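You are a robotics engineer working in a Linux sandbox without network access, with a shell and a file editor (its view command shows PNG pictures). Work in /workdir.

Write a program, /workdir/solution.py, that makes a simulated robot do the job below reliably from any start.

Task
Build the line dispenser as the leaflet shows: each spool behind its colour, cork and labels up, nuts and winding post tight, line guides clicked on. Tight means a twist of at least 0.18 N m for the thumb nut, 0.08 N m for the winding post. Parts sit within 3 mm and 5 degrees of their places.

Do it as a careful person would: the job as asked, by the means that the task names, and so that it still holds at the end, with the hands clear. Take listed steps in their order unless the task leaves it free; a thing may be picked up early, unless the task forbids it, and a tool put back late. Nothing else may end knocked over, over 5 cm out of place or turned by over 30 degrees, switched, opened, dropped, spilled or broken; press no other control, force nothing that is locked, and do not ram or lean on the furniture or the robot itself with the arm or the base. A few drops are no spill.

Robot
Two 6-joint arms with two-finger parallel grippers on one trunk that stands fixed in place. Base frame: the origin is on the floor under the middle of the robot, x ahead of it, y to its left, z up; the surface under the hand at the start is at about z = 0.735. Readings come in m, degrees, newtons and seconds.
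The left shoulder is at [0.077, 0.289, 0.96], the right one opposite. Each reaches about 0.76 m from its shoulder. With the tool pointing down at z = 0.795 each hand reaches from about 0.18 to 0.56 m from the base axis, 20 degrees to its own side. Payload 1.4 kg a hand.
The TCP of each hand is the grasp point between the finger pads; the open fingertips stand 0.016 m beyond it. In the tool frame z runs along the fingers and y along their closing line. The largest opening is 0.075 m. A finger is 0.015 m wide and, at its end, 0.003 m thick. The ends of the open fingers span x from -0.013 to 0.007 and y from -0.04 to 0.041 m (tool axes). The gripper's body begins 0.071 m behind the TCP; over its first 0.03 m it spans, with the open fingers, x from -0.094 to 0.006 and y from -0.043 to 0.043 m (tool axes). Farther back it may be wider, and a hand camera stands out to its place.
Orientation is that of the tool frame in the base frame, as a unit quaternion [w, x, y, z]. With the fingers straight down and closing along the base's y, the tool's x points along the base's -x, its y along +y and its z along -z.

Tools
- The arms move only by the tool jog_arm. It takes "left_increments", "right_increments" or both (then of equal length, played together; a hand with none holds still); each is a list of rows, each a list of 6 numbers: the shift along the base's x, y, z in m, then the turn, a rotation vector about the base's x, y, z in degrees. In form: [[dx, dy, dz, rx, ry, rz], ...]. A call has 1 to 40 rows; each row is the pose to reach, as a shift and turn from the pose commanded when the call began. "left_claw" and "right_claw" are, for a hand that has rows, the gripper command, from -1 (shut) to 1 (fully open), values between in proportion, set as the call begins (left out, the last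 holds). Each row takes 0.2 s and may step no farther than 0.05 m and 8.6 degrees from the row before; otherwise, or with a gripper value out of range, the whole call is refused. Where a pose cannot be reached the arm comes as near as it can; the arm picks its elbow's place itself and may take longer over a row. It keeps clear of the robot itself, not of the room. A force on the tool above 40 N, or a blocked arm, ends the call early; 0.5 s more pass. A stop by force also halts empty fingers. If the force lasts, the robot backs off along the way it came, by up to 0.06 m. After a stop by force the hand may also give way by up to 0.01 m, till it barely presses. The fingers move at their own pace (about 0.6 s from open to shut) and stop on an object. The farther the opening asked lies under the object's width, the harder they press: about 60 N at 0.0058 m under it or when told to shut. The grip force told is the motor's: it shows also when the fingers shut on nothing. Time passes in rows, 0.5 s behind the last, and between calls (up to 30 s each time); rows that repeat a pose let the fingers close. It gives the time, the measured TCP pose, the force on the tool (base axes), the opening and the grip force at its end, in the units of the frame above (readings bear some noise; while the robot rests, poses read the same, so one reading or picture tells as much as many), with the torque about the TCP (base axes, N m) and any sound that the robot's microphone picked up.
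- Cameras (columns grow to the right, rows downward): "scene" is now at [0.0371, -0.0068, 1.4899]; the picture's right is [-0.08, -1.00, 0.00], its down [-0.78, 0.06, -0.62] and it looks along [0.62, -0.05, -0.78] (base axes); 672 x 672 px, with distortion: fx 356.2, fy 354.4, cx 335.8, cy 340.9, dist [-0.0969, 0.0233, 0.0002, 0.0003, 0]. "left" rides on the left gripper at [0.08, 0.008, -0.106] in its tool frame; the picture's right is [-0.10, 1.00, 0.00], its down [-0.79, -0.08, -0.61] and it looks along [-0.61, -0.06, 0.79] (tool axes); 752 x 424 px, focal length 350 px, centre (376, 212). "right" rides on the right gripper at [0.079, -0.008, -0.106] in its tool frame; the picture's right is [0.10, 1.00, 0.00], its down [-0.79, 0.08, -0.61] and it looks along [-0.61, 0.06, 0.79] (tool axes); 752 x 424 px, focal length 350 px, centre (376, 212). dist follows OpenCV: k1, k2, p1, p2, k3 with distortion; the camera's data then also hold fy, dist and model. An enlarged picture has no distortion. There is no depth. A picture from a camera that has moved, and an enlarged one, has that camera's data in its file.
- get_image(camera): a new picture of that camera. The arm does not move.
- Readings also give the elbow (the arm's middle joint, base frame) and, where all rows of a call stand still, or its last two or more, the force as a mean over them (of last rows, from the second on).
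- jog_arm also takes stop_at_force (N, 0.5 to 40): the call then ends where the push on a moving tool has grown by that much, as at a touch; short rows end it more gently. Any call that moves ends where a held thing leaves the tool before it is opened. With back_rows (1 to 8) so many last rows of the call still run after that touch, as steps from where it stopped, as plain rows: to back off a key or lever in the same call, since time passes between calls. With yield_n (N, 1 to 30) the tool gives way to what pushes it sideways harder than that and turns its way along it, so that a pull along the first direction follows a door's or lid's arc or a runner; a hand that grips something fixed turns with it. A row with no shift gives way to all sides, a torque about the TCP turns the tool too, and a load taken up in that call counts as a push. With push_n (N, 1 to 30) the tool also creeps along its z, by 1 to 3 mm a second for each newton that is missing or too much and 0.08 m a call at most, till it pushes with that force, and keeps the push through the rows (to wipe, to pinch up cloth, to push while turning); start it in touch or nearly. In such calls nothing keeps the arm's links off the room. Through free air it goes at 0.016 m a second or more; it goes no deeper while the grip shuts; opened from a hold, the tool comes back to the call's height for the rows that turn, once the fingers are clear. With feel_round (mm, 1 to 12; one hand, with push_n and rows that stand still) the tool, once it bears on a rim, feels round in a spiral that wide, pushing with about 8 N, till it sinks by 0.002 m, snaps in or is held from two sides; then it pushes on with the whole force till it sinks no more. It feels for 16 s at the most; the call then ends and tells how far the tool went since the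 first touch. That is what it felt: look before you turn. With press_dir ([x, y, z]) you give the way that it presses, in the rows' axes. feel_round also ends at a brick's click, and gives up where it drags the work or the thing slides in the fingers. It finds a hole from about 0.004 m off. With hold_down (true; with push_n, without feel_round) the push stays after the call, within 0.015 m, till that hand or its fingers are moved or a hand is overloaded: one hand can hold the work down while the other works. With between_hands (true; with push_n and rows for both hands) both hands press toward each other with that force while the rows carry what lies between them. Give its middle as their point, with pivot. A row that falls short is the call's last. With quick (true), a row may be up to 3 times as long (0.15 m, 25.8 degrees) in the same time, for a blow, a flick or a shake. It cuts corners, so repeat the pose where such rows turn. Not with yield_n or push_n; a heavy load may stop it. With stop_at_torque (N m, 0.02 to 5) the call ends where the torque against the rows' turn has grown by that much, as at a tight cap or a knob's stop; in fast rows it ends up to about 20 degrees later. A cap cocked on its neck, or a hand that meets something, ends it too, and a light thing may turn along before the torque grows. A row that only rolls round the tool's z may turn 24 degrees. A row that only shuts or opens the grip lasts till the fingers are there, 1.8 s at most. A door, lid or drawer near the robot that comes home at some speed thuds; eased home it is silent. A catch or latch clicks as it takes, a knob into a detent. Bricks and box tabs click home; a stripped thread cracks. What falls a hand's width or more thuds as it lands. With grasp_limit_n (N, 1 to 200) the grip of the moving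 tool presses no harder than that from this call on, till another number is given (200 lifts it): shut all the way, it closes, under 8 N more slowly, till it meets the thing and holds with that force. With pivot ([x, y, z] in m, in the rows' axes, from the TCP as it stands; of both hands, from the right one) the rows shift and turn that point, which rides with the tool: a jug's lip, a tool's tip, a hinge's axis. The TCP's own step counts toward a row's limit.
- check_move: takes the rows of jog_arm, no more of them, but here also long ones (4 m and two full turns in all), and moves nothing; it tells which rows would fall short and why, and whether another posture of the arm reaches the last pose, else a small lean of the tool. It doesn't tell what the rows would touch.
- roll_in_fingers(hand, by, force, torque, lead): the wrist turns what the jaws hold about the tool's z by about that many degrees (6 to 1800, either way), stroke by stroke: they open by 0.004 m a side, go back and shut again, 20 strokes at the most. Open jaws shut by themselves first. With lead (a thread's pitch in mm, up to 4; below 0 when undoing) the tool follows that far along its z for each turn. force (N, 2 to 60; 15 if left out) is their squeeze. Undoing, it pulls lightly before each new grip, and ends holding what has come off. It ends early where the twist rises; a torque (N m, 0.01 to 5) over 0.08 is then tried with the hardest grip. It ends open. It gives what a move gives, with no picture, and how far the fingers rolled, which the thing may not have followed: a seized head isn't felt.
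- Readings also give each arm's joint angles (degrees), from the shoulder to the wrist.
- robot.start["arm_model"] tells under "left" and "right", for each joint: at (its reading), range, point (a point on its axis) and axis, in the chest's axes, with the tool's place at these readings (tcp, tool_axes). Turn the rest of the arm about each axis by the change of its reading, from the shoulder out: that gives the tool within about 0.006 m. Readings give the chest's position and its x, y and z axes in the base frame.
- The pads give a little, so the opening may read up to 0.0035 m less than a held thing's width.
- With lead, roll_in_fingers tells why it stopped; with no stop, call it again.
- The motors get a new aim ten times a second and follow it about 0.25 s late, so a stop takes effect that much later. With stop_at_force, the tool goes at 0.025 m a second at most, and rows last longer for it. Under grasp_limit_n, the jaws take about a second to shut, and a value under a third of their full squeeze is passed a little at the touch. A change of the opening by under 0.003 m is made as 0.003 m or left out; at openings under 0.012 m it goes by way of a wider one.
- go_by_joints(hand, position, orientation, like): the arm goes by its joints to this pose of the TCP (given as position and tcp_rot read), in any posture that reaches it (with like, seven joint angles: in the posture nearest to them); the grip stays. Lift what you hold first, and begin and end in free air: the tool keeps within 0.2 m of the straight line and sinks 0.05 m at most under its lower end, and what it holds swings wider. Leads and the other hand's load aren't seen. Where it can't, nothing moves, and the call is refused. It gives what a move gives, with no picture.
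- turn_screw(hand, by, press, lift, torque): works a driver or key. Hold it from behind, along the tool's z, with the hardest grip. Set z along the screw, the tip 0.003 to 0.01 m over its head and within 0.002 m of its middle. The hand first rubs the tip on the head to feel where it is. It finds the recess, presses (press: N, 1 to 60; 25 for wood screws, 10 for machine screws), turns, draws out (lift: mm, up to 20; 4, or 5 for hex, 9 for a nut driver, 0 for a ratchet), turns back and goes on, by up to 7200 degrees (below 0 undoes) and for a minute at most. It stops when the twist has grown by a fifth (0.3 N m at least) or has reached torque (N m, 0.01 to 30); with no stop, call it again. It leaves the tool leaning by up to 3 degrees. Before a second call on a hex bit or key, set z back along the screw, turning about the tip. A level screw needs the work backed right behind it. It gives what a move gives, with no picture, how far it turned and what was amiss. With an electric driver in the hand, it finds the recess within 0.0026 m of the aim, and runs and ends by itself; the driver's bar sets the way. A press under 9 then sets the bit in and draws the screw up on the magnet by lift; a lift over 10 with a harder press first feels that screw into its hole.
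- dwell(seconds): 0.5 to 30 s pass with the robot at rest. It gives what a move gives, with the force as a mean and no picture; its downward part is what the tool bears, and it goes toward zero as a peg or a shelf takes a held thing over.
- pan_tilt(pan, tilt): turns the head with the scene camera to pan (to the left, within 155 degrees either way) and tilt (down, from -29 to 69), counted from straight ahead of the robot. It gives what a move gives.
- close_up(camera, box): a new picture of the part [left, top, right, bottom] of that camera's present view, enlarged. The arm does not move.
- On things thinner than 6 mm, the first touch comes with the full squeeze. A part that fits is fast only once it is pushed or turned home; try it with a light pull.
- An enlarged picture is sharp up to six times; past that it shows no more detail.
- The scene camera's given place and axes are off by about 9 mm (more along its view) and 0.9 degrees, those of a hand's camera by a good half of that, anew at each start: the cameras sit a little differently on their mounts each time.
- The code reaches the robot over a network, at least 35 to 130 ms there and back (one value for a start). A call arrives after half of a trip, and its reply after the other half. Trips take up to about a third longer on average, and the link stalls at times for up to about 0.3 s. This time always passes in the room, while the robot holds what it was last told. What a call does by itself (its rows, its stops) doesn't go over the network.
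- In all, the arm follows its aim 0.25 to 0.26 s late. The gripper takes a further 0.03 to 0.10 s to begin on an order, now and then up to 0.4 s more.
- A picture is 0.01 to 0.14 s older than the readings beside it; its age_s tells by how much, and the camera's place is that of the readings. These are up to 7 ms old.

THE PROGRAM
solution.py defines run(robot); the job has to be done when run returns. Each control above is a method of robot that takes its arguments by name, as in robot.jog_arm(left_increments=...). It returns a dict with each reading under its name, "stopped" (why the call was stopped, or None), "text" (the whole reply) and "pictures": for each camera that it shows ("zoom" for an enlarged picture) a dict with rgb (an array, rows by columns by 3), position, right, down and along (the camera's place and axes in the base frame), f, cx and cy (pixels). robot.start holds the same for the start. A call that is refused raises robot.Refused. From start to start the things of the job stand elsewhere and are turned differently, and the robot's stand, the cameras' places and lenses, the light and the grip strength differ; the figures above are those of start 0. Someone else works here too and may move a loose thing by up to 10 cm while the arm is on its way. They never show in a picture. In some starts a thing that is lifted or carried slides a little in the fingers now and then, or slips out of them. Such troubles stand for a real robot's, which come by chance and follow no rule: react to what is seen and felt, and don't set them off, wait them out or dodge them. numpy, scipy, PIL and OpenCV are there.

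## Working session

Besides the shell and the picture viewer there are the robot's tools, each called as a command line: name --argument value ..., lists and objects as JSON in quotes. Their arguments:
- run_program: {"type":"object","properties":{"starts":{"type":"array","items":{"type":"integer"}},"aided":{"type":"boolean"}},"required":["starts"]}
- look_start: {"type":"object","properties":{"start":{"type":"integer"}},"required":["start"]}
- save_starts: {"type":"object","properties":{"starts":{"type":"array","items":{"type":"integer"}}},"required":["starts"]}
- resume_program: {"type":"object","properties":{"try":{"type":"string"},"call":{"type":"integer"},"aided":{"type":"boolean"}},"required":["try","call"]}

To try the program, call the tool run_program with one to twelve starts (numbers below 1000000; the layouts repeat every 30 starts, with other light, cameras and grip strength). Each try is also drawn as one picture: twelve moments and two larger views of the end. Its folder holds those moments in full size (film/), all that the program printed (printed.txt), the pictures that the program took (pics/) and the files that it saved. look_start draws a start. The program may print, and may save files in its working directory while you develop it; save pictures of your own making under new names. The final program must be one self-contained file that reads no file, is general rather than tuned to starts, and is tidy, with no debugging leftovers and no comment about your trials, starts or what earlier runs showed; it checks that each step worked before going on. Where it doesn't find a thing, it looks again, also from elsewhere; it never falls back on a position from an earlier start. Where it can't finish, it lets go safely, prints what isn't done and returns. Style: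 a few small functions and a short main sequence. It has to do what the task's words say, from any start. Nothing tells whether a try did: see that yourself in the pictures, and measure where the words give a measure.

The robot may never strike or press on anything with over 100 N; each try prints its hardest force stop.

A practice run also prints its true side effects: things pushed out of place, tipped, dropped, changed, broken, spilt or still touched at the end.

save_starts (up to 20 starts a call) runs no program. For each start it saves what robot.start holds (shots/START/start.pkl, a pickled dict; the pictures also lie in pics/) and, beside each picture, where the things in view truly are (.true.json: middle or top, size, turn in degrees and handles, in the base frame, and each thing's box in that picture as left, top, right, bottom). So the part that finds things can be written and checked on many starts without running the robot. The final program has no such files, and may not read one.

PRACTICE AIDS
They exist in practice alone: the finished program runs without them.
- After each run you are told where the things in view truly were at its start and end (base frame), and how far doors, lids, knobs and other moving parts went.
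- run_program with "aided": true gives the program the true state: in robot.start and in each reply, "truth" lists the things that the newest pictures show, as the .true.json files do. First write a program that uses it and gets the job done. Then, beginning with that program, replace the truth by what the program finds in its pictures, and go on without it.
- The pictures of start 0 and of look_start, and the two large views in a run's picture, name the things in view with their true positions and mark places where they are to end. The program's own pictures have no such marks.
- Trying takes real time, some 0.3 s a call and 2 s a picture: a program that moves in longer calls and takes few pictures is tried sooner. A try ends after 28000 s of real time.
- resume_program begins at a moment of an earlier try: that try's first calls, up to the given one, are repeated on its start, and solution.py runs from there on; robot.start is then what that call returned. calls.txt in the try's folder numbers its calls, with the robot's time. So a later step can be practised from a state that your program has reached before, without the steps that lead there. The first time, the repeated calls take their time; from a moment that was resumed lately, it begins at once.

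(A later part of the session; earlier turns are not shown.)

```bash
cd /workdir/src; cat m4_survey.py m5_plan.py
```

```text
# ---------------------------------------------------------------- the survey

# For each sort of part: its class of colour, its tint, and how far the tint may be off.
LOOKS = {('disc', ''): ('brown', (-.25, .42, .5), (.35, .1, .14)),
         ('spool', 'blue'): ('blue', (-.75, -.3, -.46), (.5, .2, .2)),
         ('spool', 'yellow'): ('yellow', (-.5, .28, 1.1), (.5, .12, .35)),
         ('spool', 'brown'): ('brown', (-.95, .42, .3), (.45, .14, .15)),
         ('nut', ''): ('yellow', (-.5, .37, .95), (.55, .12, .25)),
         ('guide', ''): ('black', (-1.25, .13, .09), (.4, .12, .12)),
         ('post', ''): ('pale', (0, .15, .16), (.35, .07, .08))}
CELL = .004
FIELD = grid(np.arange(.1, 1, CELL), np.arange(-.9, .9, CELL), [TABLE]).reshape(225, -1, 3)


def panorama(robot, correction):
    """One view of the whole table, joined from two enlarged pictures."""
    left, right = (robot.close_up(camera='scene', box=box)['pictures']['zoom']
                   for box in ([40, 150, 360, 470], [312, 150, 632, 470]))
    scale, (height, width) = left['f'] / right['f'], left['rgb'].shape[:2]
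    shift = [left[k] - scale * right[k] for k in ('cx', 'cy')]
    rgb = cv2.warpAffine(right['rgb'], np.c_[scale * np.eye(2), shift], (int(shift[0] + scale * width), height),
                         borderMode=cv2.BORDER_REPLICATE)
    rgb[:, :width] = left['rgb']
    return View(dict(left, rgb=rgb), correction)


def without_specks(mask, size):
    disc = cv2.getStructuringElement(cv2.MORPH_ELLIPSE, (int(size / CELL) | 1,) * 2)
    return cv2.morphologyEx(np.uint8(mask), cv2.MORPH_OPEN, disc) > 0


def table_top(view):
    """The cells of FIELD that lie on the table, and those of them that show it bare."""
    bare = view.classes(FIELD)['table']
    broad = without_specks(bare, .03)
    columns = np.flatnonzero(broad[FIELD[:, 0, 0] > .45].mean(0) > .2)
    if len(columns) < 50:
        raise Miss('the table is not to be seen')
    rows = np.flatnonzero(broad[:, columns].mean(1) > .4)
    top = np.zeros_like(bare)
    top[rows[0]:rows[-1], columns[0]:columns[-1]] = True
    return top, top & bare


def off_base(base, points):
    """How far the points lie beside the base; below zero over it."""
    return np.max(abs(apply(inv(base), points)[..., :2]) - BASE_HALF, -1)


def resting(base, point, yaw=0):
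    """The pose under this point on the base or, beside that, on the table."""
    return upright([*point[:2], BASE_TOP if off_base(base, point) < 0 else TABLE], yaw)


def likeness(view, part, score):
    """The score of a part's outline, less what its colour speaks against it."""
    sort = sort_of(part)
    _, tint, spread = LOOKS[sort]
    leeway = 1 if part.kind not in FALLS else 6 if sort[0] == 'disc' else 2        # a disc is steel below
    return score - .08 * np.sum(((tint_of(view, part.kind, part.pose) - tint) / spread / leeway) ** 2)


def how_it_lies(wide, close, sort, place):
    """The part of this sort that two views show near a place, whichever way it lies; or None."""
    rough, found = [], []
    for kind in [sort[0]] + [name for name, fall in FALLS.items() if fall.kind == sort[0]]:
        for sector in (0,) if kind in ROUND else range(0, 360, 96):
            T = match_part(wide, kind, place, .028, range(sector, sector + 96, 12), .002)[1]
            T = match_part(wide, kind, T, .002, (-4, 0, 4))[1]
            rough.append((evidence(wide, kind, T), kind, T))
    for _, kind, T in sorted(rough, key=lambda entry: -entry[0])[:28]:
        T = match_part(close, kind, T, .003, range(-6, 7, 3), .0006)[1]
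        T = fit(close, kind, T, [.003, .003, .005, .1, .1, .1], (8, 5, 3))[0]
        foot, part = T @ lie(kind), Part(kind, sort[1], T)
        score = evidence(close, kind, T) * likeness(close, part, 1) * (1 - norm(T[:2, 2]) / 4)
        faced = unit(apply(inv(foot), close.eye))[2]
        if sort[0] in FACED and shows_top(close, sort[0], foot) != (faced > 0):
            score *= .95 - abs(faced) / 2
        found.append((score, part))
    part = max(found, key=lambda entry: entry[0])[1]
    score = likeness(close, part, match_part(close, part.kind, part.pose, 0)[0])
    note('LIES', part.kind, score, heading(part.pose[:3, 0]))  #D
    foot = part.pose @ lie(part.kind)
    if abs(foot[2, 2]) > .975:
        part = Part(fallen(sort[0], 180 * (foot[2, 2] < 0)), sort[1], upright(foot[:3, 3], heading(foot[:3, 0])))
    return part if score > .45 else None


def sightings(view, base, top, sorts):
    """Everything on the table or the base that looks like a standing part of these sorts, the likeliest first."""
    found, steps = [], np.arange(-.02, .021, .004)
    within_reach = np.min(norm((FIELD[:, :, None] - SHOULDERS)[..., :2], axis=-1), -1) < .765
    for tile in FIELD[::10, ::10][(top & within_reach)[::10, ::10]]:
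        tile = resting(base, tile)[:3, 3]
        for kind, colour in sorts:
            around = grid(steps, steps, [KINDS[kind].height * .6]) + tile
            if view.classes(around)[LOOKS[kind, colour][0]].sum() >= 4:
                T = match_part(view, kind, pose(tile), .02, range(0, 180, 30), .002)[1]
                score, T = match_part(view, kind, T, .003, range(-20, 21, 5))
                part = Part(kind, colour, T)
                found.append((likeness(view, part, score) - .15 * (off_base(base, T[:3, 3]) < .01), part))
    return sorted(found, key=lambda entry: -entry[0])


class Memory:
    """What has been found out so far.

    mounted: the homes that are filled. examined: loose parts as seen from close by. false: places where none was.
    suspect: parts that may have fallen over. orderly: for each sort, the last view in which none had.
    """

    def __init__(self):
        self.mounted, self.examined, self.false, self.suspect, self.orderly = [], [], [], [], {}

    def forget(self, part):
        self.examined = [other for other in self.examined if not same(part, other)]


class Scene:
    """Where the base and the loose parts are, and how much room there is on the table.

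    leads: where parts may lie that have to be examined.
    whim: by how much chance may sway the choice of a hold, so that a failed move isn't merely repeated.
    """

    def __init__(self, view, wanted, memory, whim):
        self.top, bare = table_top(view)
        score, self.base = match_base(view, pose([.48, 0, BASE_TOP]), .36, range(0, 360, 4))
        if score < .01:
            raise Miss('the base is not to be seen')
        self.memory, self.whim, self.parts, self.leads = memory, whim, list(memory.examined), []
        self.right_edge = FIELD[self.top][:, 1].min()
        fixed = without_specks(self.top & ~bare & (off_base(self.base, FIELD) > .015), .085)
        self.clearing = CELL * (distance_transform_edt(self.top & ~fixed) - distance_transform_edt(fixed))
        missing, faint = self.add(view, wanted)
        for sort in dict.fromkeys(wanted):
            self.leads += self.doubts(view, sort, missing[sort])
        self.leads += [part for part in faint if missing[part[:2]]][:3]

    def is_new(self, view, part, others=()):
        known = self.fixtures() + self.parts + [other for other in self.memory.false if other[:2] == part[:2]]
        return not any(same(part, other) or covers(view, part, other) for other in known + list(others))

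    def add(self, view, wanted):
        """Adds the wanted parts that stand in this view. Returns those still missing, and faint sightings."""
        missing, faint = Counter(wanted) - Counter(map(sort_of, self.parts)), []
        for score, part in sightings(view, self.base, self.top, list(missing)):
            if score > .25 and missing[part[:2]] > 0 and self.is_new(view, part, faint):
                (self.parts if score > .4 else faint).append(part)
                missing[part[:2]] -= score > .4
        return missing, faint

    def doubts(self, view, sort, missing):
        """Where parts of this sort may lie fallen, from what has changed since they all stood."""
        memory, parts = self.memory, [part for part in self.parts if sort_of(part) == sort]
        change = np.float32(norm(view.tint - memory.orderly.get(sort, view).tint, axis=-1) > .12)
        suspect, leads = [part for part in memory.suspect if sort_of(part) == sort], []
        for part in parts if suspect else ():
            changed = np.any(sample(change, view.pixels(apply(part.pose, hull(part.kind) * .6))))
            if (changed or among(part, suspect)) and not among(part, memory.examined):
                leads.append(part)
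        if missing or suspect:
            leads += self.patches(view, sort, sample(change, view.pixels(FIELD + .01 * UP)) > .5, 0 if missing else .2)
        if not (missing or leads or any(part.kind in FALLS for part in parts)):
            memory.orderly[sort] = view
            memory.suspect = [part for part in memory.suspect if sort_of(part) != sort]
        return leads

    def patches(self, view, sort, mask, least=0):
        """Patches in this mask of FIELD that no known thing accounts for, those most like this sort first.

        least: the share of the sort's colour that they have to show.
        """
        shown = view.classes(FIELD + .01 * UP)
        coloured = shown[LOOKS[sort][0]] | shown['grey'] & (sort[0] == 'disc')
        mask = mask & ~shown['table'] & (distance_transform_edt(self.top) * CELL > .015)
        mask = cv2.morphologyEx(np.uint8(mask), cv2.MORPH_OPEN, np.ones((2, 2)))
        for part in self.fixtures() + self.parts:
            for height in (0, .5, 1) if part.kind != 'spindle' else ():
                middle = apply(part.pose, UP * height * KINDS[part.kind].height)
                off = norm(np.cross(unit(FIELD + .01 * UP - view.eye), middle - view.eye), axis=-1)
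                mask[off < KINDS[part.kind].width / 2 + .003] = 0
        count, labels = cv2.connectedComponents(mask)
        found = []
        for patch in (labels == label for label in range(1, count)):
            if 6 <= patch.sum() <= 400:
                part = Part(*sort, resting(self.base, FIELD[patch].mean(0)))
                found.append((np.sum(coloured[patch]) / (patch.sum() + 10), part))
        return [part for share, part in sorted(found, key=lambda entry: -entry[0])
                if share >= least and not among(part, self.memory.false)]

    def fixtures(self):
        """The spindles and what has been mounted so far."""
        spindles = [Part('spindle', colour, pose([x, SPINDLE_Y, 0])) for colour, x in SLOTS.items()]
        return [part._replace(pose=self.base @ part.pose) for part in spindles + self.memory.mounted]

    def room(self, points):
        """Distance from the table's edge and from large things that have to stay; below zero over those."""
        cells = np.int32((points - FIELD[0, 0])[..., :2] / CELL + .5)
        i, j = np.moveaxis(np.clip(cells, 0, np.array(FIELD.shape[:2]) - 1), -1, 0)
        return self.clearing[i, j]


def same(part, other):
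    return sort_of(part) == sort_of(other) and norm((part.pose - other.pose)[:2, 3]) < .022


def among(part, others):
    return any(same(part, other) for other in others)


def covers(view, part, other):
    """Whether the two are seen in the same place."""
    ways = [unit(apply(p.pose, UP * KINDS[p.kind].height / 2) - view.eye) for p in (part, other)]
    apart = norm(np.cross(*ways)) * norm(part.pose[:3, 3] - view.eye)
    return apart < .33 * (KINDS[part.kind].width + KINDS[other.kind].width)

# ---------------------------------------------------------------- planning

# A move that could be made. blockers: loose parts in its way. zone: the points that it needs free.
Move = namedtuple('Move', 'cost skill details blockers zone')
# A way to hold a part: the hand's pose in the frame of the part, and the part's pose.
Hold = namedtuple('Hold', 'cost grip pose blockers zone')
UPRIGHT_REACH = .21, .445         # how near to its shoulder and how far a hand can work upright
TILTS = (0, 10, -10, -20, 20, 26, 32, 37, 42)
FINGER_END = np.array([[.007, 0, .016], [-.013, 0, .016]])
NOWHERE = np.zeros((0, 3))
TRAILING = .08          # the base turns about its middle as if its weight lay this far out


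def cheapest(options):
    return min(filter(None, options), key=lambda option: option.cost, default=None)


@lru_cache
def gripper(opening):
    """Points on the fingers, the gripper's body, its camera and the wrist, in the tool frame."""
    fingers = [[x, side * (opening / 2 + y), .016 - .081 * t]
               for t in np.linspace(0, 1, 9) for side in (-1, 1) for y in (0, .003 + .023 * t)
               for x in np.linspace(-.013 - .081 * t, .007, int(3 + 8 * t))]
    heels = grid([-.094], (-opening / 2 - .01, opening / 2 + .01), [-.042])
    body = grid(np.linspace(-.094, .006, 9), np.linspace(-.043, .043, 8), (-.071, -.101))
    box = np.linspace(-1, 1, 5)
    camera = grid(box, box, box) * [.024, .03, .024] @ rot([0, 37, 0]) + [.08, 0, -.106]
    wrist = grid((-.03, .03), (-.03, .03)) - TCP
    return np.vstack([fingers, heels, body, camera, wrist])


def opening_for(kind):
    return min(.075, KINDS[kind].width + .02)


def grip_on(kind, tilt=0, yaw=0):
    """The hand's pose in the frame of a part that it holds between its pads."""
    R = facing(yaw, tilt)
    height = KINDS[kind].hold - min(FINGER_END @ R[2])
    contact = .014 if 'spool' in kind else .005 if 'disc' in kind else .008       # from the fingertips
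    return pose((R @ [.002, 0, contact - .016]) * [1, 1, 0] + UP * height, R)


@lru_cache
def hull(kind):
    """Points round the rims of a part."""
    if kind in FALLS:
        return apply(lie(kind), hull(FALLS[kind].kind))
    profile = np.divide(PROFILES[kind], 1e3)
    return np.vstack([rot(UP * a) @ [radius, 0, z] for a in range(0, 360, 45) for radius, z in profile])


def tipping(kind, tilt, yaw, angle):
    """A grip for raising a part's end toward x by this angle, and the part's pose when it has been."""
    grip, tipped = grip_on(kind, tilt, yaw), pose(0, rot([0, -angle, 0]))
    tipped[2, 3] = -apply(tipped, hull(kind))[:, 2].min()
    lack = max(0, .003 - apply(tipped @ grip, FINGER_END)[:, 2].min())
    return pose(lack * tipped[2, :3] * [1, 1, 0]) @ grip, tipped


def headroom(points, parts):
    """By how much the points have to be raised to pass well over the table and over the parts near them."""
    floor = np.full(len(points), TABLE + .03)
    for part in parts:
        width, height = KINDS[part.kind][:2]
        near = norm(points[:, :2] - part.pose[:2, 3], axis=1) < width / 2 + .02
        floor[near] = np.maximum(floor[near], part.pose[2, 3] + height + .02)
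    return np.max(floor - points[:, 2])


def gaps(points, parts):
    """How near the points come to each part, from the side or from above."""
    sizes = np.reshape([KINDS[part.kind][:2] for part in parts], (-1, 2))
    d = points[:, None] - np.reshape([part.pose[:3, 3] for part in parts], (-1, 3))
    return np.maximum(norm(d[..., :2], axis=-1) - sizes[:, 0] / 2, d[..., 2] - sizes[:, 1]).min(0, initial=1)


def crowding(scene, points, own, fixed=None):
    """What it costs to have the gripper at these points, and the loose parts that are in its way."""
    if points[:, 0].min() < TRUNK:
        return np.inf, []
    points = points[points[:, 2] < .83]
    floor = np.where(off_base(scene.base, points) < .003, BASE_TOP, TABLE)
    floor[(scene.room(points) < .005) & (norm(points - own[:3, 3], axis=1) > .07)] = TABLE + .025
    fixed, loose = ([part for part in parts if norm(part.pose[:3, 3] - own[:3, 3]) > .002]
                    for parts in (scene.fixtures() if fixed is None else fixed, scene.parts))
    near_fixed, near_loose = gaps(points, fixed), gaps(points, loose)
    if np.any(points[:, 2] < floor) or np.any(near_fixed < .001):
        return np.inf, []
    blockers = [part for part, gap in zip(loose, near_loose) if gap < .004]
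    return np.sum(np.clip(1 - np.r_[near_fixed, near_loose] / .015, 0, 1)) + 3 * len(blockers), blockers


def best_hold(arm, scene, kind, T, grip, pin=False, free=False):
    """The best of the ways in which the hand can be round a part at T, loose or on its pin, or None.

    With free, the part may be turned any way.
    """
    azimuth, size, across = arm.azimuth(T), KINDS[kind], heading(-grip[:3, 0])
    width = GUIDE_BODY[1] if kind == 'guide' and abs(across) < 45 else size.width
    shape = gripper(width + .008 if pin else opening_for(kind))
    margin = pose(rot(UP * azimuth) @ [.007, 0, max(.03, size.pin - size.seat + .006 if pin else 0)])
    yaws = azimuth - across + np.array([0, 20, -20, 40, -40, 65, -65, 90, -90]) if free or kind in ROUND \
        else heading(T[:3, 0]) + np.array([0, 180] if kind == 'guide' else [0])
    holds = []
    for yaw in yaws:
        hand = upright(T[:3, 3], yaw) @ grip
        slack = arm.slack(margin @ hand)
        if slack > 0 and arm.slack(hand) > 0:
            points = apply(hand, shape)
            cost, blockers = crowding(scene, points, T)
            if norm(points[:, :2] - arm.other.hand[:2, 3], axis=1).min() < .125:
                continue
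            cost += 4 * np.arccos(min(1, -grip[2, 2])) + abs(wrap(yaw + across - azimuth)) / 150 \
                + max(0, 1 - slack / 8) + scene.whim * np.random.random()
            if cost < np.inf:
                holds.append(Hold(cost, grip, upright(T[:3, 3], yaw), blockers, points[points[:, 2] < .8]))
    return cheapest(holds)


def holds_on(arms, scene, part, tilts):
    """Every arm and manner of grip that can take the part, with the best hold of that manner."""
    for arm in arms:
        for tilt in tilts:
            for across in (0,) if part.kind in ROUND else (0, 90) if part.kind == 'guide' else (0, 180):
                hold = best_hold(arm, scene, part.kind, part.pose, grip_on(part.kind, tilt, across))
                if hold:
                    yield arm, hold


def plan_mounting(arms, scene, part, home):
    """Taking the part straight to its home, which is given in the frame of the base."""
    moves = []
    for arm, source in holds_on(arms, scene, part, (0, 5, 10, 15)):
        target = best_hold(arm, scene, part.kind, scene.base @ home.pose, source.grip, pin=True)
        if target:
            moves.append(Move(source.cost + target.cost, mount,
                              (arm, part._replace(pose=source.pose), source.grip,
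                               home._replace(pose=inv(scene.base) @ target.pose)),
                              source.blockers + target.blockers, np.vstack([source.zone, target.zone])))
    return cheapest(moves)


def free_spots(scene, part, zone):
    """Places on the bare table for the part, those that are near it, roomy and handy for an arm first."""
    spots = FIELD[::5, ::5].reshape(-1, 3)
    reach = norm((spots[:, None] - SHOULDERS)[..., :2], axis=-1).min(1)
    taken = np.vstack([zone] + [other.pose[:3, 3] for other in scene.parts])
    room = np.min([scene.room(spots), off_base(scene.base, spots), spots[:, 0] - TRUNK - .02,
                   norm((spots[:, None] - taken)[..., :2], axis=-1).min(1) - .02], 0)
    cost = norm(spots - part.pose[:3, 3], axis=1) + 6 * np.maximum(0, .065 - room) \
        + 3 * np.maximum(0, reach - .42) + 4 * np.maximum(0, TRUNK + .12 - spots[:, 0])
    order = np.argsort(cost)
    return spots[order[((room > KINDS[part.kind].width / 2 + .022) & (abs(reach - .36) < .12))[order]]]


def plan_shifting(arms, scene, part, zone=NOWHERE, then=None):
    """Setting the part down outside the zone; with then, where that finds a move for it."""
    for arm, source in sorted(holds_on(arms, scene, part, TILTS), key=lambda entry: entry[1].cost)[:4]:
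        for spot in free_spots(scene, part, zone):
            for turn in (0,) if part.kind in ROUND else (0, 45, -45, 90, -90, 180):
                T = upright(spot, arm.azimuth(pose(spot)) + turn)
                target = best_hold(arm, scene, part.kind, T, source.grip)
                if target and not target.blockers and (not then or then(part._replace(pose=target.pose))):
                    return Move(source.cost + 3, shift_part, (arm, part._replace(pose=source.pose), source.grip,
                                                              target.pose), source.blockers, source.zone)
    return None


def plan_righting(arms, scene, part):
    """Turning a fallen part upright, or an overturned one onto its rim; a few degrees it falls by itself."""
    tip, spots, moves = FALLS[part.kind].tip, free_spots(scene, part, NOWHERE)[::3], []
    needed = tip if tip <= 110 else tip - 90
    for arm, angle, sign in product(arms, (needed, needed - 7, needed - 14), (1, -1)):
        for lean in {42, 36} if angle > 55 else {0, angle // 2, min(angle, 40)}:
            grip, tipped = tipping(part.kind, sign * lean, 180 * (sign > 0), angle)
            source = angle - lean < 56 and best_hold(arm, scene, part.kind, part.pose, grip)
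            targets = (best_hold(arm, scene, part.kind, pose(spot), tipped @ grip, free=True) for spot in spots)
            target = source and next((hold for hold in targets if hold and not hold.blockers), None)
            if target:
                cost = source.cost + target.cost + (needed - angle) / 4 + 5 * norm((target.pose - part.pose)[:2, 3])
                moves.append(Move(cost + 10, turn_up, (arm, part._replace(pose=source.pose), grip,
                                                       target.pose @ tipped), source.blockers, source.zone))
    return cheapest(moves)


def rake_on(arm, part, tilt, roll):
    """The pose of the shut hand with its tip on the middle of a part's top."""
    R = facing(arm.azimuth(part.pose), tilt) @ rot(UP * roll)
    return pose(apply(part.pose, UP * KINDS[part.kind].height) - R @ [-.003, .005 * np.sin(np.radians(roll)), .015], R)


def plan_raking(arms, scene, part):
    """Drawing a part that can't be gripped with a fingertip: a far one nearer, a flat one toward more room."""
    arm, at, moves = min(arms, key=lambda arm: arm.radius(part.pose)), part.pose[:3, 3], []
    if arm.radius(part.pose) > .6:
        pull = rot(UP * arm.azimuth(part.pose))[:, 0] * min(-.03, .615 - arm.radius(part.pose))
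        tilts, rolls = (48, 52, 56, 60), (90, -90)
    elif part.kind in ('guide', 'post'):
        return None
    else:
        others = [other for other in scene.fixtures() + scene.parts if norm(other.pose[:3, 3] - at) > .002]

        def room(pull):
            way = at + np.outer((.4, .7, 1), pull)
            walls = np.minimum(abs(scene.room(way)), abs(off_base(scene.base, way)))
            return np.minimum(walls, gaps(way, others).min(initial=.05)).sum() + scene.whim * np.random.random() / 100

        pull = max((rot(UP * a)[:, 0] * .035 for a in range(0, 360, 20)), key=room)
        tilts, rolls = (-15, 10, 30, 48), range(-100, 101, 25)
    for tilt, roll in product(tilts, rolls):
        hand = rake_on(arm, part, tilt, roll)
        points = np.vstack([apply(hand, gripper(.004)) + pull * t for t in (0, .33, .67, 1)])
        cost, blockers = crowding(scene, points, part.pose)
        cost += abs(tilt) / 15 + 8 + 20 * (arm.slack(pose(-.012 * unit(pull)) @ hand) < -5) * (70 - tilt)
        if cost < np.inf:
            moves.append(Move(cost, rake, (arm, part, tilt, roll, pull), blockers, points[points[:, 2] < .8]))
    return cheapest(moves)


def awkwardness(base, margin=0):
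    """How far the pins of the base lie from where a hand can work upright, and how many hand-overs it takes."""
    pins = apply(base, [(x, y, 0) for y in (PEG_Y, SPINDLE_Y) for x in SLOTS.values()] + [(*STUD, 0)])
    reach = norm((pins[:, None] - SHOULDERS)[..., :2], axis=-1)
    beyond = np.max([UPRIGHT_REACH[0] - reach.min(1), reach.min(1) - UPRIGHT_REACH[1], TRUNK + .11 - pins[:, 0]], 0)
    far = np.r_[reach[3:6, 0] - .5, reach[3:6, 0] - .5, reach[3:6, 1] - .5, reach[[0, 1, 2, 6], 1] - .46]
    return np.maximum(0, beyond + margin), np.clip(far / .04, 0, 1).sum()


def drawn(base, handle, d):
    """The pose of the base after its point handle has been drawn by the short way d."""
    lever = base[:3, :3] @ handle
    turn = np.degrees(np.cross(lever, d)[2] / (TRAILING ** 2 + lever[:2] @ lever[:2]))
    base = upright(0, turn) @ base
    return pose(apply(upright(0, -turn) @ base, handle) + d - base[:3, :3] @ handle, base[:3, :3])


def pulls(arm, scene, handle, hold, direction):
    """The hauls, longer and longer, that draw the base by this handle in one direction."""
    rim = np.vstack([rectangle(-BASE_HALF, BASE_HALF, .03)[0], grid((-1, 1), (-1, 1)) * [*BASE_HALF, 0]])
    at, least_room = apply(inv(scene.base), handle.pose[:3, 3]), min(.025, scene.room(apply(scene.base, rim)).min())
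    loose = [part for part in scene.parts if off_base(scene.base, part.pose[:3, 3]) > 0]
    feet = np.reshape([part.pose[:3, 3] for part in loose], (-1, 3))
    margins = np.minimum([KINDS[part.kind].width / 2 + .025 for part in loose], off_base(scene.base, feet) - .002)
    base, zone, blocked = scene.base, [hold.zone], np.zeros(len(loose), bool)
    for length in np.arange(.02, .37, .02):
        base = drawn(base, at, .02 * direction)
        T = pose(apply(base, at))
        hand = upright(T[:3, 3], heading(hold.pose[:3, 0]) + arm.azimuth(T) - arm.azimuth(hold.pose)) @ hold.grip
        points = apply(hand, gripper(opening_for(handle.kind)))
        nearest, points = points[:, 0].min(), points[points[:, 2] < .82]
        fixed = [part._replace(pose=base @ inv(scene.base) @ part.pose) for part in scene.fixtures()
                 if norm(part.pose[:2, 3] - handle.pose[:2, 3]) > .002]
        if scene.room(apply(base, rim)).min() < least_room or arm.slack(hand) < 0 or nearest < TRUNK \
                or gaps(points, fixed).min() < .004:
            return
        blocked = blocked | (off_base(base, feet) < margins) | (gaps(points, loose) < .006)
        zone.append(apply(base, rim))
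        beyond, handovers = awkwardness(base, .012)
        yield Move(100 * beyond.sum() + handovers / 2 + blocked.sum() + hold.cost / 2 + length * 3 + 1, haul,
                   (arm, handle._replace(pose=hold.pose), hold.grip, np.clip(length, .03, .11) * direction),
                   [part for part, hit in zip(loose, blocked) if hit], np.vstack(zone))


def plan_hauling(arms, scene):
    """Drawing the base to a handier place, or None where it lies well enough."""
    beyond, handovers = awkwardness(scene.base, .012)
    needed = beyond.max() > .02
    if not needed and (scene.memory.mounted or handovers < 5):
        return None
    handles = {part.colour: part for part in scene.fixtures() if part.kind in ('spindle', 'spool', 'nut')}
    moves = []
    for arm in arms:
        for handle in handles.values():
            hold = cheapest(hold for _, hold in holds_on([arm], scene, handle, TILTS[4:]))
            for angle in range(80, 281, 10) if hold else ():        # pushed away, the base would dig in
                moves += pulls(arm, scene, handle, hold, rot(UP * (arm.azimuth(handle.pose) + angle))[:, 0])
    best = cheapest(moves)
    return best if best and best.cost < 100 * beyond.sum() + handovers / 2 + 2 * needed else None


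def plan(arms, scene, home):
    """The next move toward having a part in this home."""
    def direct(part):
        return plan_righting(arms, scene, part) if part.kind in FALLS else plan_mounting(arms, scene, part, home)

    parts = [part for part in scene.parts if sort_of(part) == sort_of(home)]
    stuck = [part for part in parts if part.kind in FALLS and scene.whim > 1 + 8 * np.random.random()]
    move = plan_hauling(arms, scene) or cheapest(plan_raking(arms, scene, part) for part in stuck) \
        or cheapest(map(direct, parts)) \
        or cheapest(plan_shifting(arms, scene, part, then=direct) for part in parts) \
        or cheapest(plan_raking(arms, scene, part) for part in parts)
    zone = NOWHERE
    for _ in range(4):
        if not move or not move.blockers:
            break
        zone = np.vstack([zone, move.zone])
        move = cheapest(plan_shifting(arms, scene, part, zone) or plan_raking(arms, scene, part)
                        for part in move.blockers)
    if not move or move.blockers:
        raise Miss('there is no way to get at it')
    return move


def homes():
    """Where the parts belong on the base, in the order of the leaflet."""
    rows = ('disc', SPINDLE_Y), ('spool', SPINDLE_Y), ('nut', SPINDLE_Y), ('guide', PEG_Y)
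    return [Part(kind, colour, pose([x, y, KINDS[kind].seat])) for kind, y in rows for colour, x in SLOTS.items()] \
        + [Part('post', '', pose([*STUD, 0]))]
```

```bash
cd /workdir/src; cat m6_skills.py
```

```text
# ---------------------------------------------------------------- seeing with the hands

STANDING = .003, .003, .005, .02, .02, .1        # how far the rough pose of a loose part may be off


def fingertip(view, shade, hand, side, opening):
    """The pixel of one dark fingertip, or None where it does not stand out."""
    xs, ys = np.arange(.034, -.022, -.0002), side * (opening / 2 + np.arange(-.014, .024, .0002))
    pixels = view.pixels(apply(hand, grid(xs, ys, [.016]))).reshape(len(xs), -1, 2)
    dark = cv2.morphologyEx(np.uint8(sample(shade, pixels) < .66), cv2.MORPH_OPEN, np.ones((5, 5)))
    patches = cv2.connectedComponents(dark)[1]
    if not patches.any():
        return None
    finger = patches == np.bincount(patches[patches > 0]).argmax()
    end = finger.any(1).argmax()
    if not 0 < end < len(xs) - 20 or not 0 < finger[end + 4].sum() <= 28:
        return None
    return pixels[end, round(np.flatnonzero(finger[end + 4]).mean())]


def find_camera_error(arm):
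    """How the camera truly sits on the hand, from where it sees the fingertips at three openings."""
    shots, tips, pixels = [], [], []
    for opening in (.075, .05, .025):
        arm.play([arm.aim], opening)
        view = arm.look()
        grey = cv2.GaussianBlur(view.rgb.mean(-1), (0, 0), .7)
        shots.append((grey / np.median(grey[:140]), arm.width))
    behind = np.maximum(np.max([grey for grey, _ in shots], 0), .8)
    for grey, opening in shots:
        for side in (-1, 1):
            pixel = fingertip(view, grey / behind, arm.hand, side, opening)
            if pixel is not None:
                tips.append([.0065, side * (opening / 2 + .0015), .014])
                pixels.append(pixel)
    if len(tips) < 5:
        return None
    camera = inv(arm.hand) @ view.pose

    def error(x):
        return camera @ pose(x[:3] / 1e3, rot(x[3:])) @ inv(camera)

    def misses(x):
        return view.pixels(apply(arm.hand @ inv(error(x)), tips)) - pixels

    x = least_squares(lambda x: np.r_[misses(x).ravel() / .4, x / [5, 5, 7, .6, .8, .8]], np.zeros(6),
                      loss='soft_l1').x
    note('cal', arm.side, x, abs(misses(x)).max(1))  #D
    return error(x) @ arm.camera_error if np.sort(abs(misses(x)).max(1))[4] < 1 else None


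def find_base(arm, guess, span=0):
    """The base as the hand's camera sees it. With span, it is first sought that far round the guess."""
    view = arm.look()
    if span:
        guess = match_base(view, guess, span, range(-8, 9, 4))[1]
    T, support = fit(view, 'base', guess, [.02, .02, .02, arm.lean_doubt, arm.lean_doubt, .1], (24, 16, 8, 4, 3))
    keep(view, 'base', guess, T, support)  #D
    if support < 25 or T[2, 2] < .98:
        raise Miss('the base is not where it was')
    T = arm.level(T, BASE_TOP, lean=True)
    arm.lean_doubt = max(.004, arm.lean_doubt * min(1, 40 / support))
    note('base', support, T[:2, 3] * 1e3, heading(T[:3, 0]), 'lean', arm.lean[:2], 'sag', arm.sag * 1e3)  #D
    return T


def find_part(view, part, span, heights, doubt, turns=range(-18, 19, 6), least=.33):
    """The exact pose of a part that is within span of its pose, at about one of these heights over it."""
    score, T = max((match_part(view, part.kind, raised(part.pose, height), span, turns)
                    for height in heights), key=lambda match: match[0])
    T, support = fit(view, part.kind, T, doubt, [int(reach * (view.f / 350) ** .7) for reach in (4, 3, 2)])
    note(part.kind, 'score', score, support, 'moved', (T[:3, 3] - part.pose[:3, 3]) * 1e3, rvec(T[:3, :3] @ part.pose[:3, :3].T))  #D
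    keep(view, part.kind, part.pose, T, support)  #D
    if score < least or support < 35:
        raise Miss(f'the {part.kind} is not where it was')
    return T


def find_standing(arm, part, T, span):
    """A loose part as the hand's camera sees it, sought within span of T."""
    view = arm.look(None if span else apply(inv(arm.hand) @ T, UP * KINDS[part.kind].height / 2))
    heights = (0, -.008, .008) if span else (0, -.005, .005)
    seen = find_part(view, part._replace(pose=T), span or .01, heights, STANDING)
    if span and likeness(view, part._replace(pose=seen), 1) < .4:
        raise Miss(f'the {part.kind} has the wrong colour')
    seen = arm.level(seen, T[2, 3])
    return pose(seen[:3, 3], T[:3, :3]) if part.kind in FALLS and not span else seen


def find_held(arm):
    """Measures the pose of the carried part in the tool frame anew, since it may have slid."""
    part = arm.load
    view, expected = arm.look(apply(arm.held, UP * KINDS[part.kind].height / 2)), arm.hand @ arm.held
    part = part._replace(pose=expected)
    if part.kind == 'guide':                # as dark as the fingers, it shows clearly only at its ends
        seen = find_part(view, part, 0, np.arange(-.008, .0041, .001), [.0002, .0002, .002, .002, .002, .002], (0,), 0)
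    else:
        seen = find_part(view, part, .008, (0, -.006, .006), [.004, .004, .005, .06, .06, .02], (0,))
    if part.kind in ('disc', 'spool') and not shows_top(view, part.kind, seen):
        raise Miss(f'the {part.kind} is upside down')
    note('held', (inv(arm.hand) @ seen)[:3, 3] * 1e3, 'w', arm.width, truth(arm, part.kind, seen))  #D
    arm.held = inv(arm.hand) @ seen


def look_at(arm, T, height, short, turn=0):
    """Holds the open hand that high over T and that far short of it, with T in view ahead of the fingers.

    turn: by how much the camera is to look across the line from the shoulder, where T is near enough for that.
    """
    yaw = arm.azimuth(T) + turn * np.clip((.6 - arm.radius(T)) / .15, 0, 1)
    way = rot(UP * yaw)[:, 0]
    place = pose(T[:3, 3] + UP * height - way * short)
    place = pose(rot(UP * arm.azimuth(place))[:, 0] * (np.clip(arm.radius(place), .22, .42) - arm.radius(place))) @ place
    place[0, 3] = max(place[0, 3], TRUNK + .11)
    tilt = np.degrees(np.arctan2((T - place)[:3, 3] @ way + .08, height + .106)) - 29
    arm.travel(pose(place[:3, 3], facing(yaw, np.clip(tilt, -20, 35))), opening=.075)


def examine(arm, scene, lead):
    """Looks from close by whether a part of this sort is at this place, and how it lies."""
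    look_at(arm, lead.pose, .115, .02, np.random.uniform(-20, 20) * scene.whim)
    wide, close = arm.look(), arm.look(apply(inv(arm.hand) @ lead.pose, UP * .01))
    keep(wide, 'wide ' + lead.kind + ':' + lead.colour, lead.pose, lead.pose, 0)  #D
    keep(close, 'close ' + lead.kind + ':' + lead.colour, lead.pose, lead.pose, 0)  #D
    part = how_it_lies(wide, close, sort_of(lead), pose(lead.pose[:3, 3]))
    note('EXAMINED', part and part.kind, truth(arm, lead.kind, lead.pose))  #D
    new = part and not among(part, scene.fixtures() + scene.memory.examined)
    if new:
        T = resting(scene.base, part.pose[:3, 3], heading(part.pose[:3, 0]))
        scene.memory.examined.append(part._replace(pose=T))
    if not new or not same(part, lead):
        scene.memory.false.append(lead)
    return np.zeros(3)


def search(arm, scene, home, place):
    """Looks round a place with the hand's camera for a part that the survey does not show."""
    scene.memory.false.clear()
    look_at(arm, place, .2, .12)
    view, sort, count = arm.look(), sort_of(home), len(scene.parts)
    faint = scene.add(view, [sort])[1]
    leads = scene.parts[count:] + scene.patches(view, sort, view.classes(FIELD + .01 * UP)[LOOKS[sort][0]]) + faint
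    for lead in leads[:5]:
        examine(arm, scene, lead)
        if sort in map(sort_of, scene.memory.examined):
            return np.zeros(3)
    raise Miss(f'no {home.kind} is to be seen')


def get_ready(arm, scene):
    """Learns how the camera sits and how the arm leans. Returns how far off the survey was."""
    for y in (.27, .2, .36):
        arm.go(pose([.27, y * np.sign(arm.shoulder[1]), .87], facing(0, -18)))
        error = find_camera_error(arm)
        if error is not None:
            arm.camera_error = error
            break
    look_at(arm, scene.base, .17, .1)
    with suppress(Miss):
        return find_base(arm, find_base(arm, scene.base, .06))[:3, 3] - scene.base[:3, 3]
    return np.zeros(3)


# ---------------------------------------------------------------- handling

def hover(arm, goal, T, locate, within):
    """Settles the hand at goal(T), with T measured anew by locate until the two agree. Returns T."""
    for attempt in range(8):
        arm.settle(goal(T))
        try:
            T = locate(T, 0)
        except Miss:
            T = locate(T, .03)
        off = arm.hand[:3, 3] - goal(T)[:3, 3], rvec(arm.hand[:3, :3] @ goal(T)[:3, :3].T)
        note('  off', off[0] * 1e3, off[1])  #D
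        if max(norm(off[0][:2]) / within, abs(off[0][2]) / .005, norm(off[1]) / 2) < 1 + attempt / 5:
            return T
    raise Miss('the hand does not come to rest in its place')


def first_sight(arm, hand, locate, opening):
    """Looks at a thing from well above the pose hand, and from farther back if need be."""
    T = hand
    for _ in range(2):
        T = pose(hand[:3, 3], arm.nearest(T)[:3, :3])
        T = T @ pose(UP * min(-.09, (CRUISE - T[2, 3]) / T[2, 2]))
    arm.travel(T, opening=opening)
    try:
        return locate()
    except Miss:
        arm.go(pose(rot(UP * arm.azimuth(T)) @ [-.03, .02, .02]) @ arm.hand)
        return locate()


def seize(arm, part, grip, locate):
    """Closes the hand round a thing whose pose locate measures. Returns that pose."""
    kind = KINDS[part.kind]
    T = first_sight(arm, part.pose @ grip, lambda: locate(part.pose, .035), opening_for(part.kind))
    arm.travel(T @ grip, max(CRUISE - .025, (T @ grip)[2, 3] + kind.height - kind.hold + .02))
    T = hover(arm, lambda T: raised(T @ grip, kind.height - kind.hold + .015), T, locate, .0025)
    for attempt in range(4):
        off = (arm.hand - T @ grip)[:3, 3]
        note('  creep', off * 1e3)  #D
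        if attempt > 1 and off[2] > .006:
            raise Miss(f'something is in the way beside the {part.kind}')
        if abs(off[2]) > .0015 or norm(off) > .003:
            arm.creep(T @ grip)
    arm.shut(kind.squeeze)
    note('shut', arm.width, (inv(T @ grip) @ arm.hand)[:3, 3] * 1e3)  #D
    if not .5 * kind.width < arm.width < kind.width + .003:
        raise Miss(f'the {part.kind} is not between the fingers')
    return T


def pick_up(arm, part, grip):
    """Lifts a loose part. Returns how far it stood from where it was expected."""
    T = seize(arm, part, grip, lambda T, span: find_standing(arm, part, T, span))
    arm.load, arm.held = part._replace(pose=T), inv(arm.hand) @ T
    if part.kind not in ROUND:              # the pads turn it square
        arm.held = pose(arm.held[:3, 3], inv(grip)[:3, :3])
    arm.held[1, 3] = 0
    arm.glide(UP * .03)
    return T[:3, 3] - part.pose[:3, 3]


def carry(arm, scene, T):
    """Brings the carried part to T, no higher than it takes to pass over what stands on the way."""
    shape = np.vstack([gripper(arm.width), apply(arm.held, hull(arm.load.kind))])
    things = [part for part in scene.fixtures() + scene.parts if norm((part.pose - arm.load.pose)[:2, 3]) > .03]
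    way = [arm.corrected(P) for P in [arm.reading] + arm.route(arm.reading, arm.joints(T @ inv(arm.held)), .03)]
    way = [pose([max(0, TRUNK - apply(P, shape)[:, 0].min()), 0, 0]) @ P for P in way]
    lifts = maximum_filter1d([headroom(apply(P, shape), things) for P in way], 3)
    lifts[[0, -1]] = np.maximum(lifts[[0, -1]], 0)
    arm.go(*(raised(P, lift) for P, lift in zip(way, lifts)))


def put_down(arm, scene, T):
    """Stands the carried part on the table at T, feeling for the table."""
    kind = arm.load.kind
    carry(arm, scene, raised(T, .025))
    arm.settle(raised(T @ inv(arm.held), .018))
    for _ in range(9):
        before = arm.hand[2, 3]
        arm.shift(-.006 * UP)
        if before - arm.hand[2, 3] < .002:
            break
    note('down', (arm.hand @ arm.held)[:3, 3] * 1e3, truth(arm, kind, arm.hand @ arm.held, True))  #D
    arm.let_go(.02, KINDS[kind].height + .02)


def shift_part(arm, scene, part, grip, target):
    off = pick_up(arm, part, grip)
    put_down(arm, scene, pose(off) @ target)
    return off


def turn_up(arm, scene, part, grip, target):
    """Turns a fallen part upright; one that was overturned, only as far as onto its rim."""
    off, kind = shift_part(arm, scene, part, grip, target), fallen(sort_of(part)[0], 90)
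    if FALLS[part.kind].tip > 110:
        foot = pose(off) @ target @ lie(part.kind)
        middle = apply(foot, UP * FALLS[kind].middle)
        scene.memory.examined.append(Part(kind, part.colour, resting(scene.base, middle, heading(foot[:3, 2]))))
    scene.memory.suspect.append(part)
    return off


def push_on(arm, base):
    """Lowers the lined-up part onto its pin, feeling for the hole if need be. Returns whether it went on."""
    def height():
        return (inv(base) @ arm.hand @ arm.held)[2, 3]

    def press(force, farther=0):
        arm.press(raised(start, arm.hand[2, 3] - start[2, 3] - farther), force)
        note('  press', force, 'h', height() * 1e3, 'xy', (arm.hand - start)[:2, 3] * 1e3)  #D

    start, kind = arm.hand, KINDS[arm.load.kind]
    t0 = arm.reply['time']  #D
    arm.shift(UP * (kind.pin - .003 - height()), .003)
    press(3)
    if height() > kind.pin - .004 and not arm.snapped:
        arm.feel_in(18 if arm.load.kind == 'guide' else 4)
        note('  felt h', height() * 1e3, (arm.hand - start)[:3, 3] * 1e3, round(arm.reply['time'] - t0), arm.snapped)  #D
        if height() > kind.pin - .004 and not arm.snapped:
            return False
        start = arm.hand
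    if arm.load.kind == 'guide':
        for force in (8, 12, 16, 20, 24):
            if not arm.snapped:
                press(force)
        return arm.snapped
    for _ in range(3):
        if height() > kind.rest + .002:
            press(1, height() - kind.rest)
    return True


def mount(arm, scene, part, grip, home):
    """Takes a loose part, puts it on its pin and sees that it sits there."""
    kind = KINDS[part.kind]
    off = pick_up(arm, part, grip)
    over_pin = raised(home.pose, kind.pin - kind.seat + .006)
    carry(arm, scene, raised(scene.base @ over_pin, .015))
    base = find_base(arm, scene.base, .035)
    find_held(arm)
    for _ in range(3):
        base = hover(arm, lambda T: T @ over_pin @ inv(arm.held), base, lambda T, span: find_base(arm, T, span), .001)
        note('lined', truth(arm, part.kind, arm.hand @ arm.held, False, inv(base) @ arm.hand @ arm.held))  #D
        if push_on(arm, base):
            break
        arm.glide(UP * max(.01, (base @ over_pin - arm.hand @ arm.held)[2, 3] + .01))
        arm.aim_anew()
        with suppress(Miss):
            find_held(arm)
    else:
        raise Miss(f'the {part.kind} does not go onto its pin')
    arm.let_go(.009, CRUISE - arm.hand[2, 3])
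    confirm(arm, scene, home, base)
    return off


def confirm(arm, scene, home, base):
    """Counts a part as mounted if it is seen in its place."""
    rest = KINDS[home.kind].rest
    if abs(height_on_pin(arm, home, base, rest) - rest) > .004:
        raise Miss(f'the {home.kind} does not sit in its place')
    scene.memory.mounted.append(home)


def inspect(arm, scene, home):
    """After a mounting that went wrong: looks whether the part is on its pin all the same."""
    T = scene.base @ home.pose
    arm.travel(upright(T[:3, 3], arm.azimuth(T)) @ grip_on(home.kind), CRUISE + .02)
    base = find_base(arm, scene.base, .035)
    with suppress(Miss):
        confirm(arm, scene, home, base)
    return base[:3, 3] - scene.base[:3, 3]


def height_on_pin(arm, home, base, expected):
    """How high over the base a part is seen on its pin. If it doesn't show, the hand looks from elsewhere."""
    T, start = raised(home.pose, expected - home.pose[2, 3]), arm.hand
    for aside in ((0, 0, 0), (-.03, 0, .02), (0, .03, .02), (0, -.03, .02)):
        arm.go(pose(rot(UP * arm.azimuth(start)) @ aside) @ start, opening=.075)
        try:
            base = find_base(arm, base, .015)
            view = arm.look(apply(inv(arm.hand) @ base @ T, UP * KINDS[home.kind].height / 2))
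            seen = find_part(view, home._replace(pose=base @ T), .001, np.arange(-.008, .012, .001),
                             [.0005, .0005, .004, .02, .02, .05], turns=(0,))
        except Miss:
            continue
        note('sits', (inv(base) @ seen - home.pose)[:3, 3] * 1e3, truth(arm, home.kind, base @ T, False, inv(base) @ seen))  #D
        return (inv(base) @ seen)[2, 3]
    raise Miss(f'the {home.kind} is not on its pin')


def tighten(arm, scene, home):
    """Screws a nut or the post down, stroke by stroke, until two strokes running meet its seat."""
    kind, base, stops = KINDS[home.kind], scene.base, 0
    azimuth = arm.azimuth(base @ home.pose)

    def over(base, yaw, height=0):
        return upright(apply(base, home.pose[:3, 3]) + UP * (height + .001), azimuth + yaw) @ grip_on(home.kind)

    arm.travel(over(base, 0), CRUISE + .02, opening=kind.width + .035)
    base = find_base(arm, base, .035)
    off = base[:3, 3] - scene.base[:3, 3]
    arm.go(over(base, 100, .04))
    for stroke in range(24):
        for attempt in range(4):
            arm.settle(over(base, 100))
            if attempt == 0 and stroke % 4 == 0:
                base = find_base(arm, base, .015)
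            if norm((arm.hand - over(base, 100))[:3, 3]) < .003:
                break
        arm.shut(kind.squeeze)
        if arm.width < .5 * kind.width:
            raise Miss(f'the {home.kind} is not between the fingers')
        q6 = arm.q[5]  #D
        stops = stops + 1 if arm.roll(200, 10, sink=.002, stop_at_torque=TIGHT[home.kind]) else 0
        note('stroke', stroke, attempt, 'w', arm.width, 'rolled', arm.q[5] - q6, 'stops', stops, (arm.hand - over(base, 100))[:3, 3] * 1e3)  #D
        arm.let_go(.035, .015 if stops < 2 else CRUISE + .02 - arm.hand[2, 3])
        if stops == 2:
            break
        arm.roll(wrap(heading(-arm.aim[:3, 0]) - azimuth) - 100, 22)
    arm.go(over(base, 0, .06))
    if stops < 2 or height_on_pin(arm, home, base, kind.seat) > kind.seat + .0045:
        raise Miss(f'the {home.kind} is not tight')
    return off


def haul(arm, scene, handle, grip, way):
    """Draws the base over the table by one of its spindles."""
    at = inv(scene.base) @ handle.pose
    T = seize(arm, handle, grip, lambda T, span: find_base(arm, T @ inv(at), span) @ at)
    start, length = arm.reading, norm(way)
    for _ in range(int(length / .01) + 12):
        done, strain = (arm.reading - start)[:3, 3] @ unit(way), inverse(arm.shoulder, arm.aim) - arm.q
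        note('  haul', done * 1e3, (arm.reading - start)[:3, 3] * 1e3, inverse(arm.shoulder, arm.aim) - arm.q, arm.width)  #D
        if done > length + .006 or abs(strain).max() > 25:
            break
        ahead = pose(unit(way) * (done + .02)) @ start
        ahead[:3, :3] = rot(UP * (arm.azimuth(ahead) - arm.azimuth(start))) @ start[:3, :3]
        arm.play(arm.route(arm.aim, inverse(arm.shoulder, ahead) + strain, .02))
    arm.let_go(.02, .06)
    return T[:3, 3] - handle.pose[:3, 3]


def rake(arm, scene, part, tilt, roll, pull):
    """Draws a part along with the tip of the shut fingers on its top."""
    def tip_on(T):
        return rake_on(arm, part._replace(pose=T), tilt, roll)

    def locate(T, span):
        return find_standing(arm, part, T, span)

    arm.travel(pose(unit(pull) * .03) @ tip_on(part.pose), opening=.004)
    T = hover(arm, lambda T: raised(tip_on(T), .02), locate(part.pose, .035), locate, .004)
    arm.glide((tip_on(T) - arm.hand)[:3, 3] - .002 * UP)
    arm.glide(-.002 * UP, -5 * UP)
    start = arm.hand
    while (arm.hand - start)[:3, 3] @ unit(pull) < norm(pull) and start[2, 3] - arm.hand[2, 3] < .005:
        before = arm.hand
        arm.glide(unit(pull) * .02, unit(pull) * 2.5 - 5 * UP)
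        note('  rake', (arm.hand - start)[:3, 3] * 1e3, truth(arm, part.kind, arm.hand, True))  #D
        if norm((arm.hand - before)[:3, 3]) < .004:
            break
    arm.glide(UP * .06)
    return T[:3, 3] - part.pose[:3, 3]


def back_out(arm, scene):
    """After a miss: takes back what is still carried, and gets the open hand clear."""
    with suppress(Miss):
        if arm.load and arm.width > .4 * KINDS[arm.load.kind].width:
            arm.glide(UP * .01)
            arm.aim_anew()
            put_down(arm, scene, arm.load.pose)
    arm.let_go(.02, max(.01, CRUISE - arm.hand[2, 3]))
```

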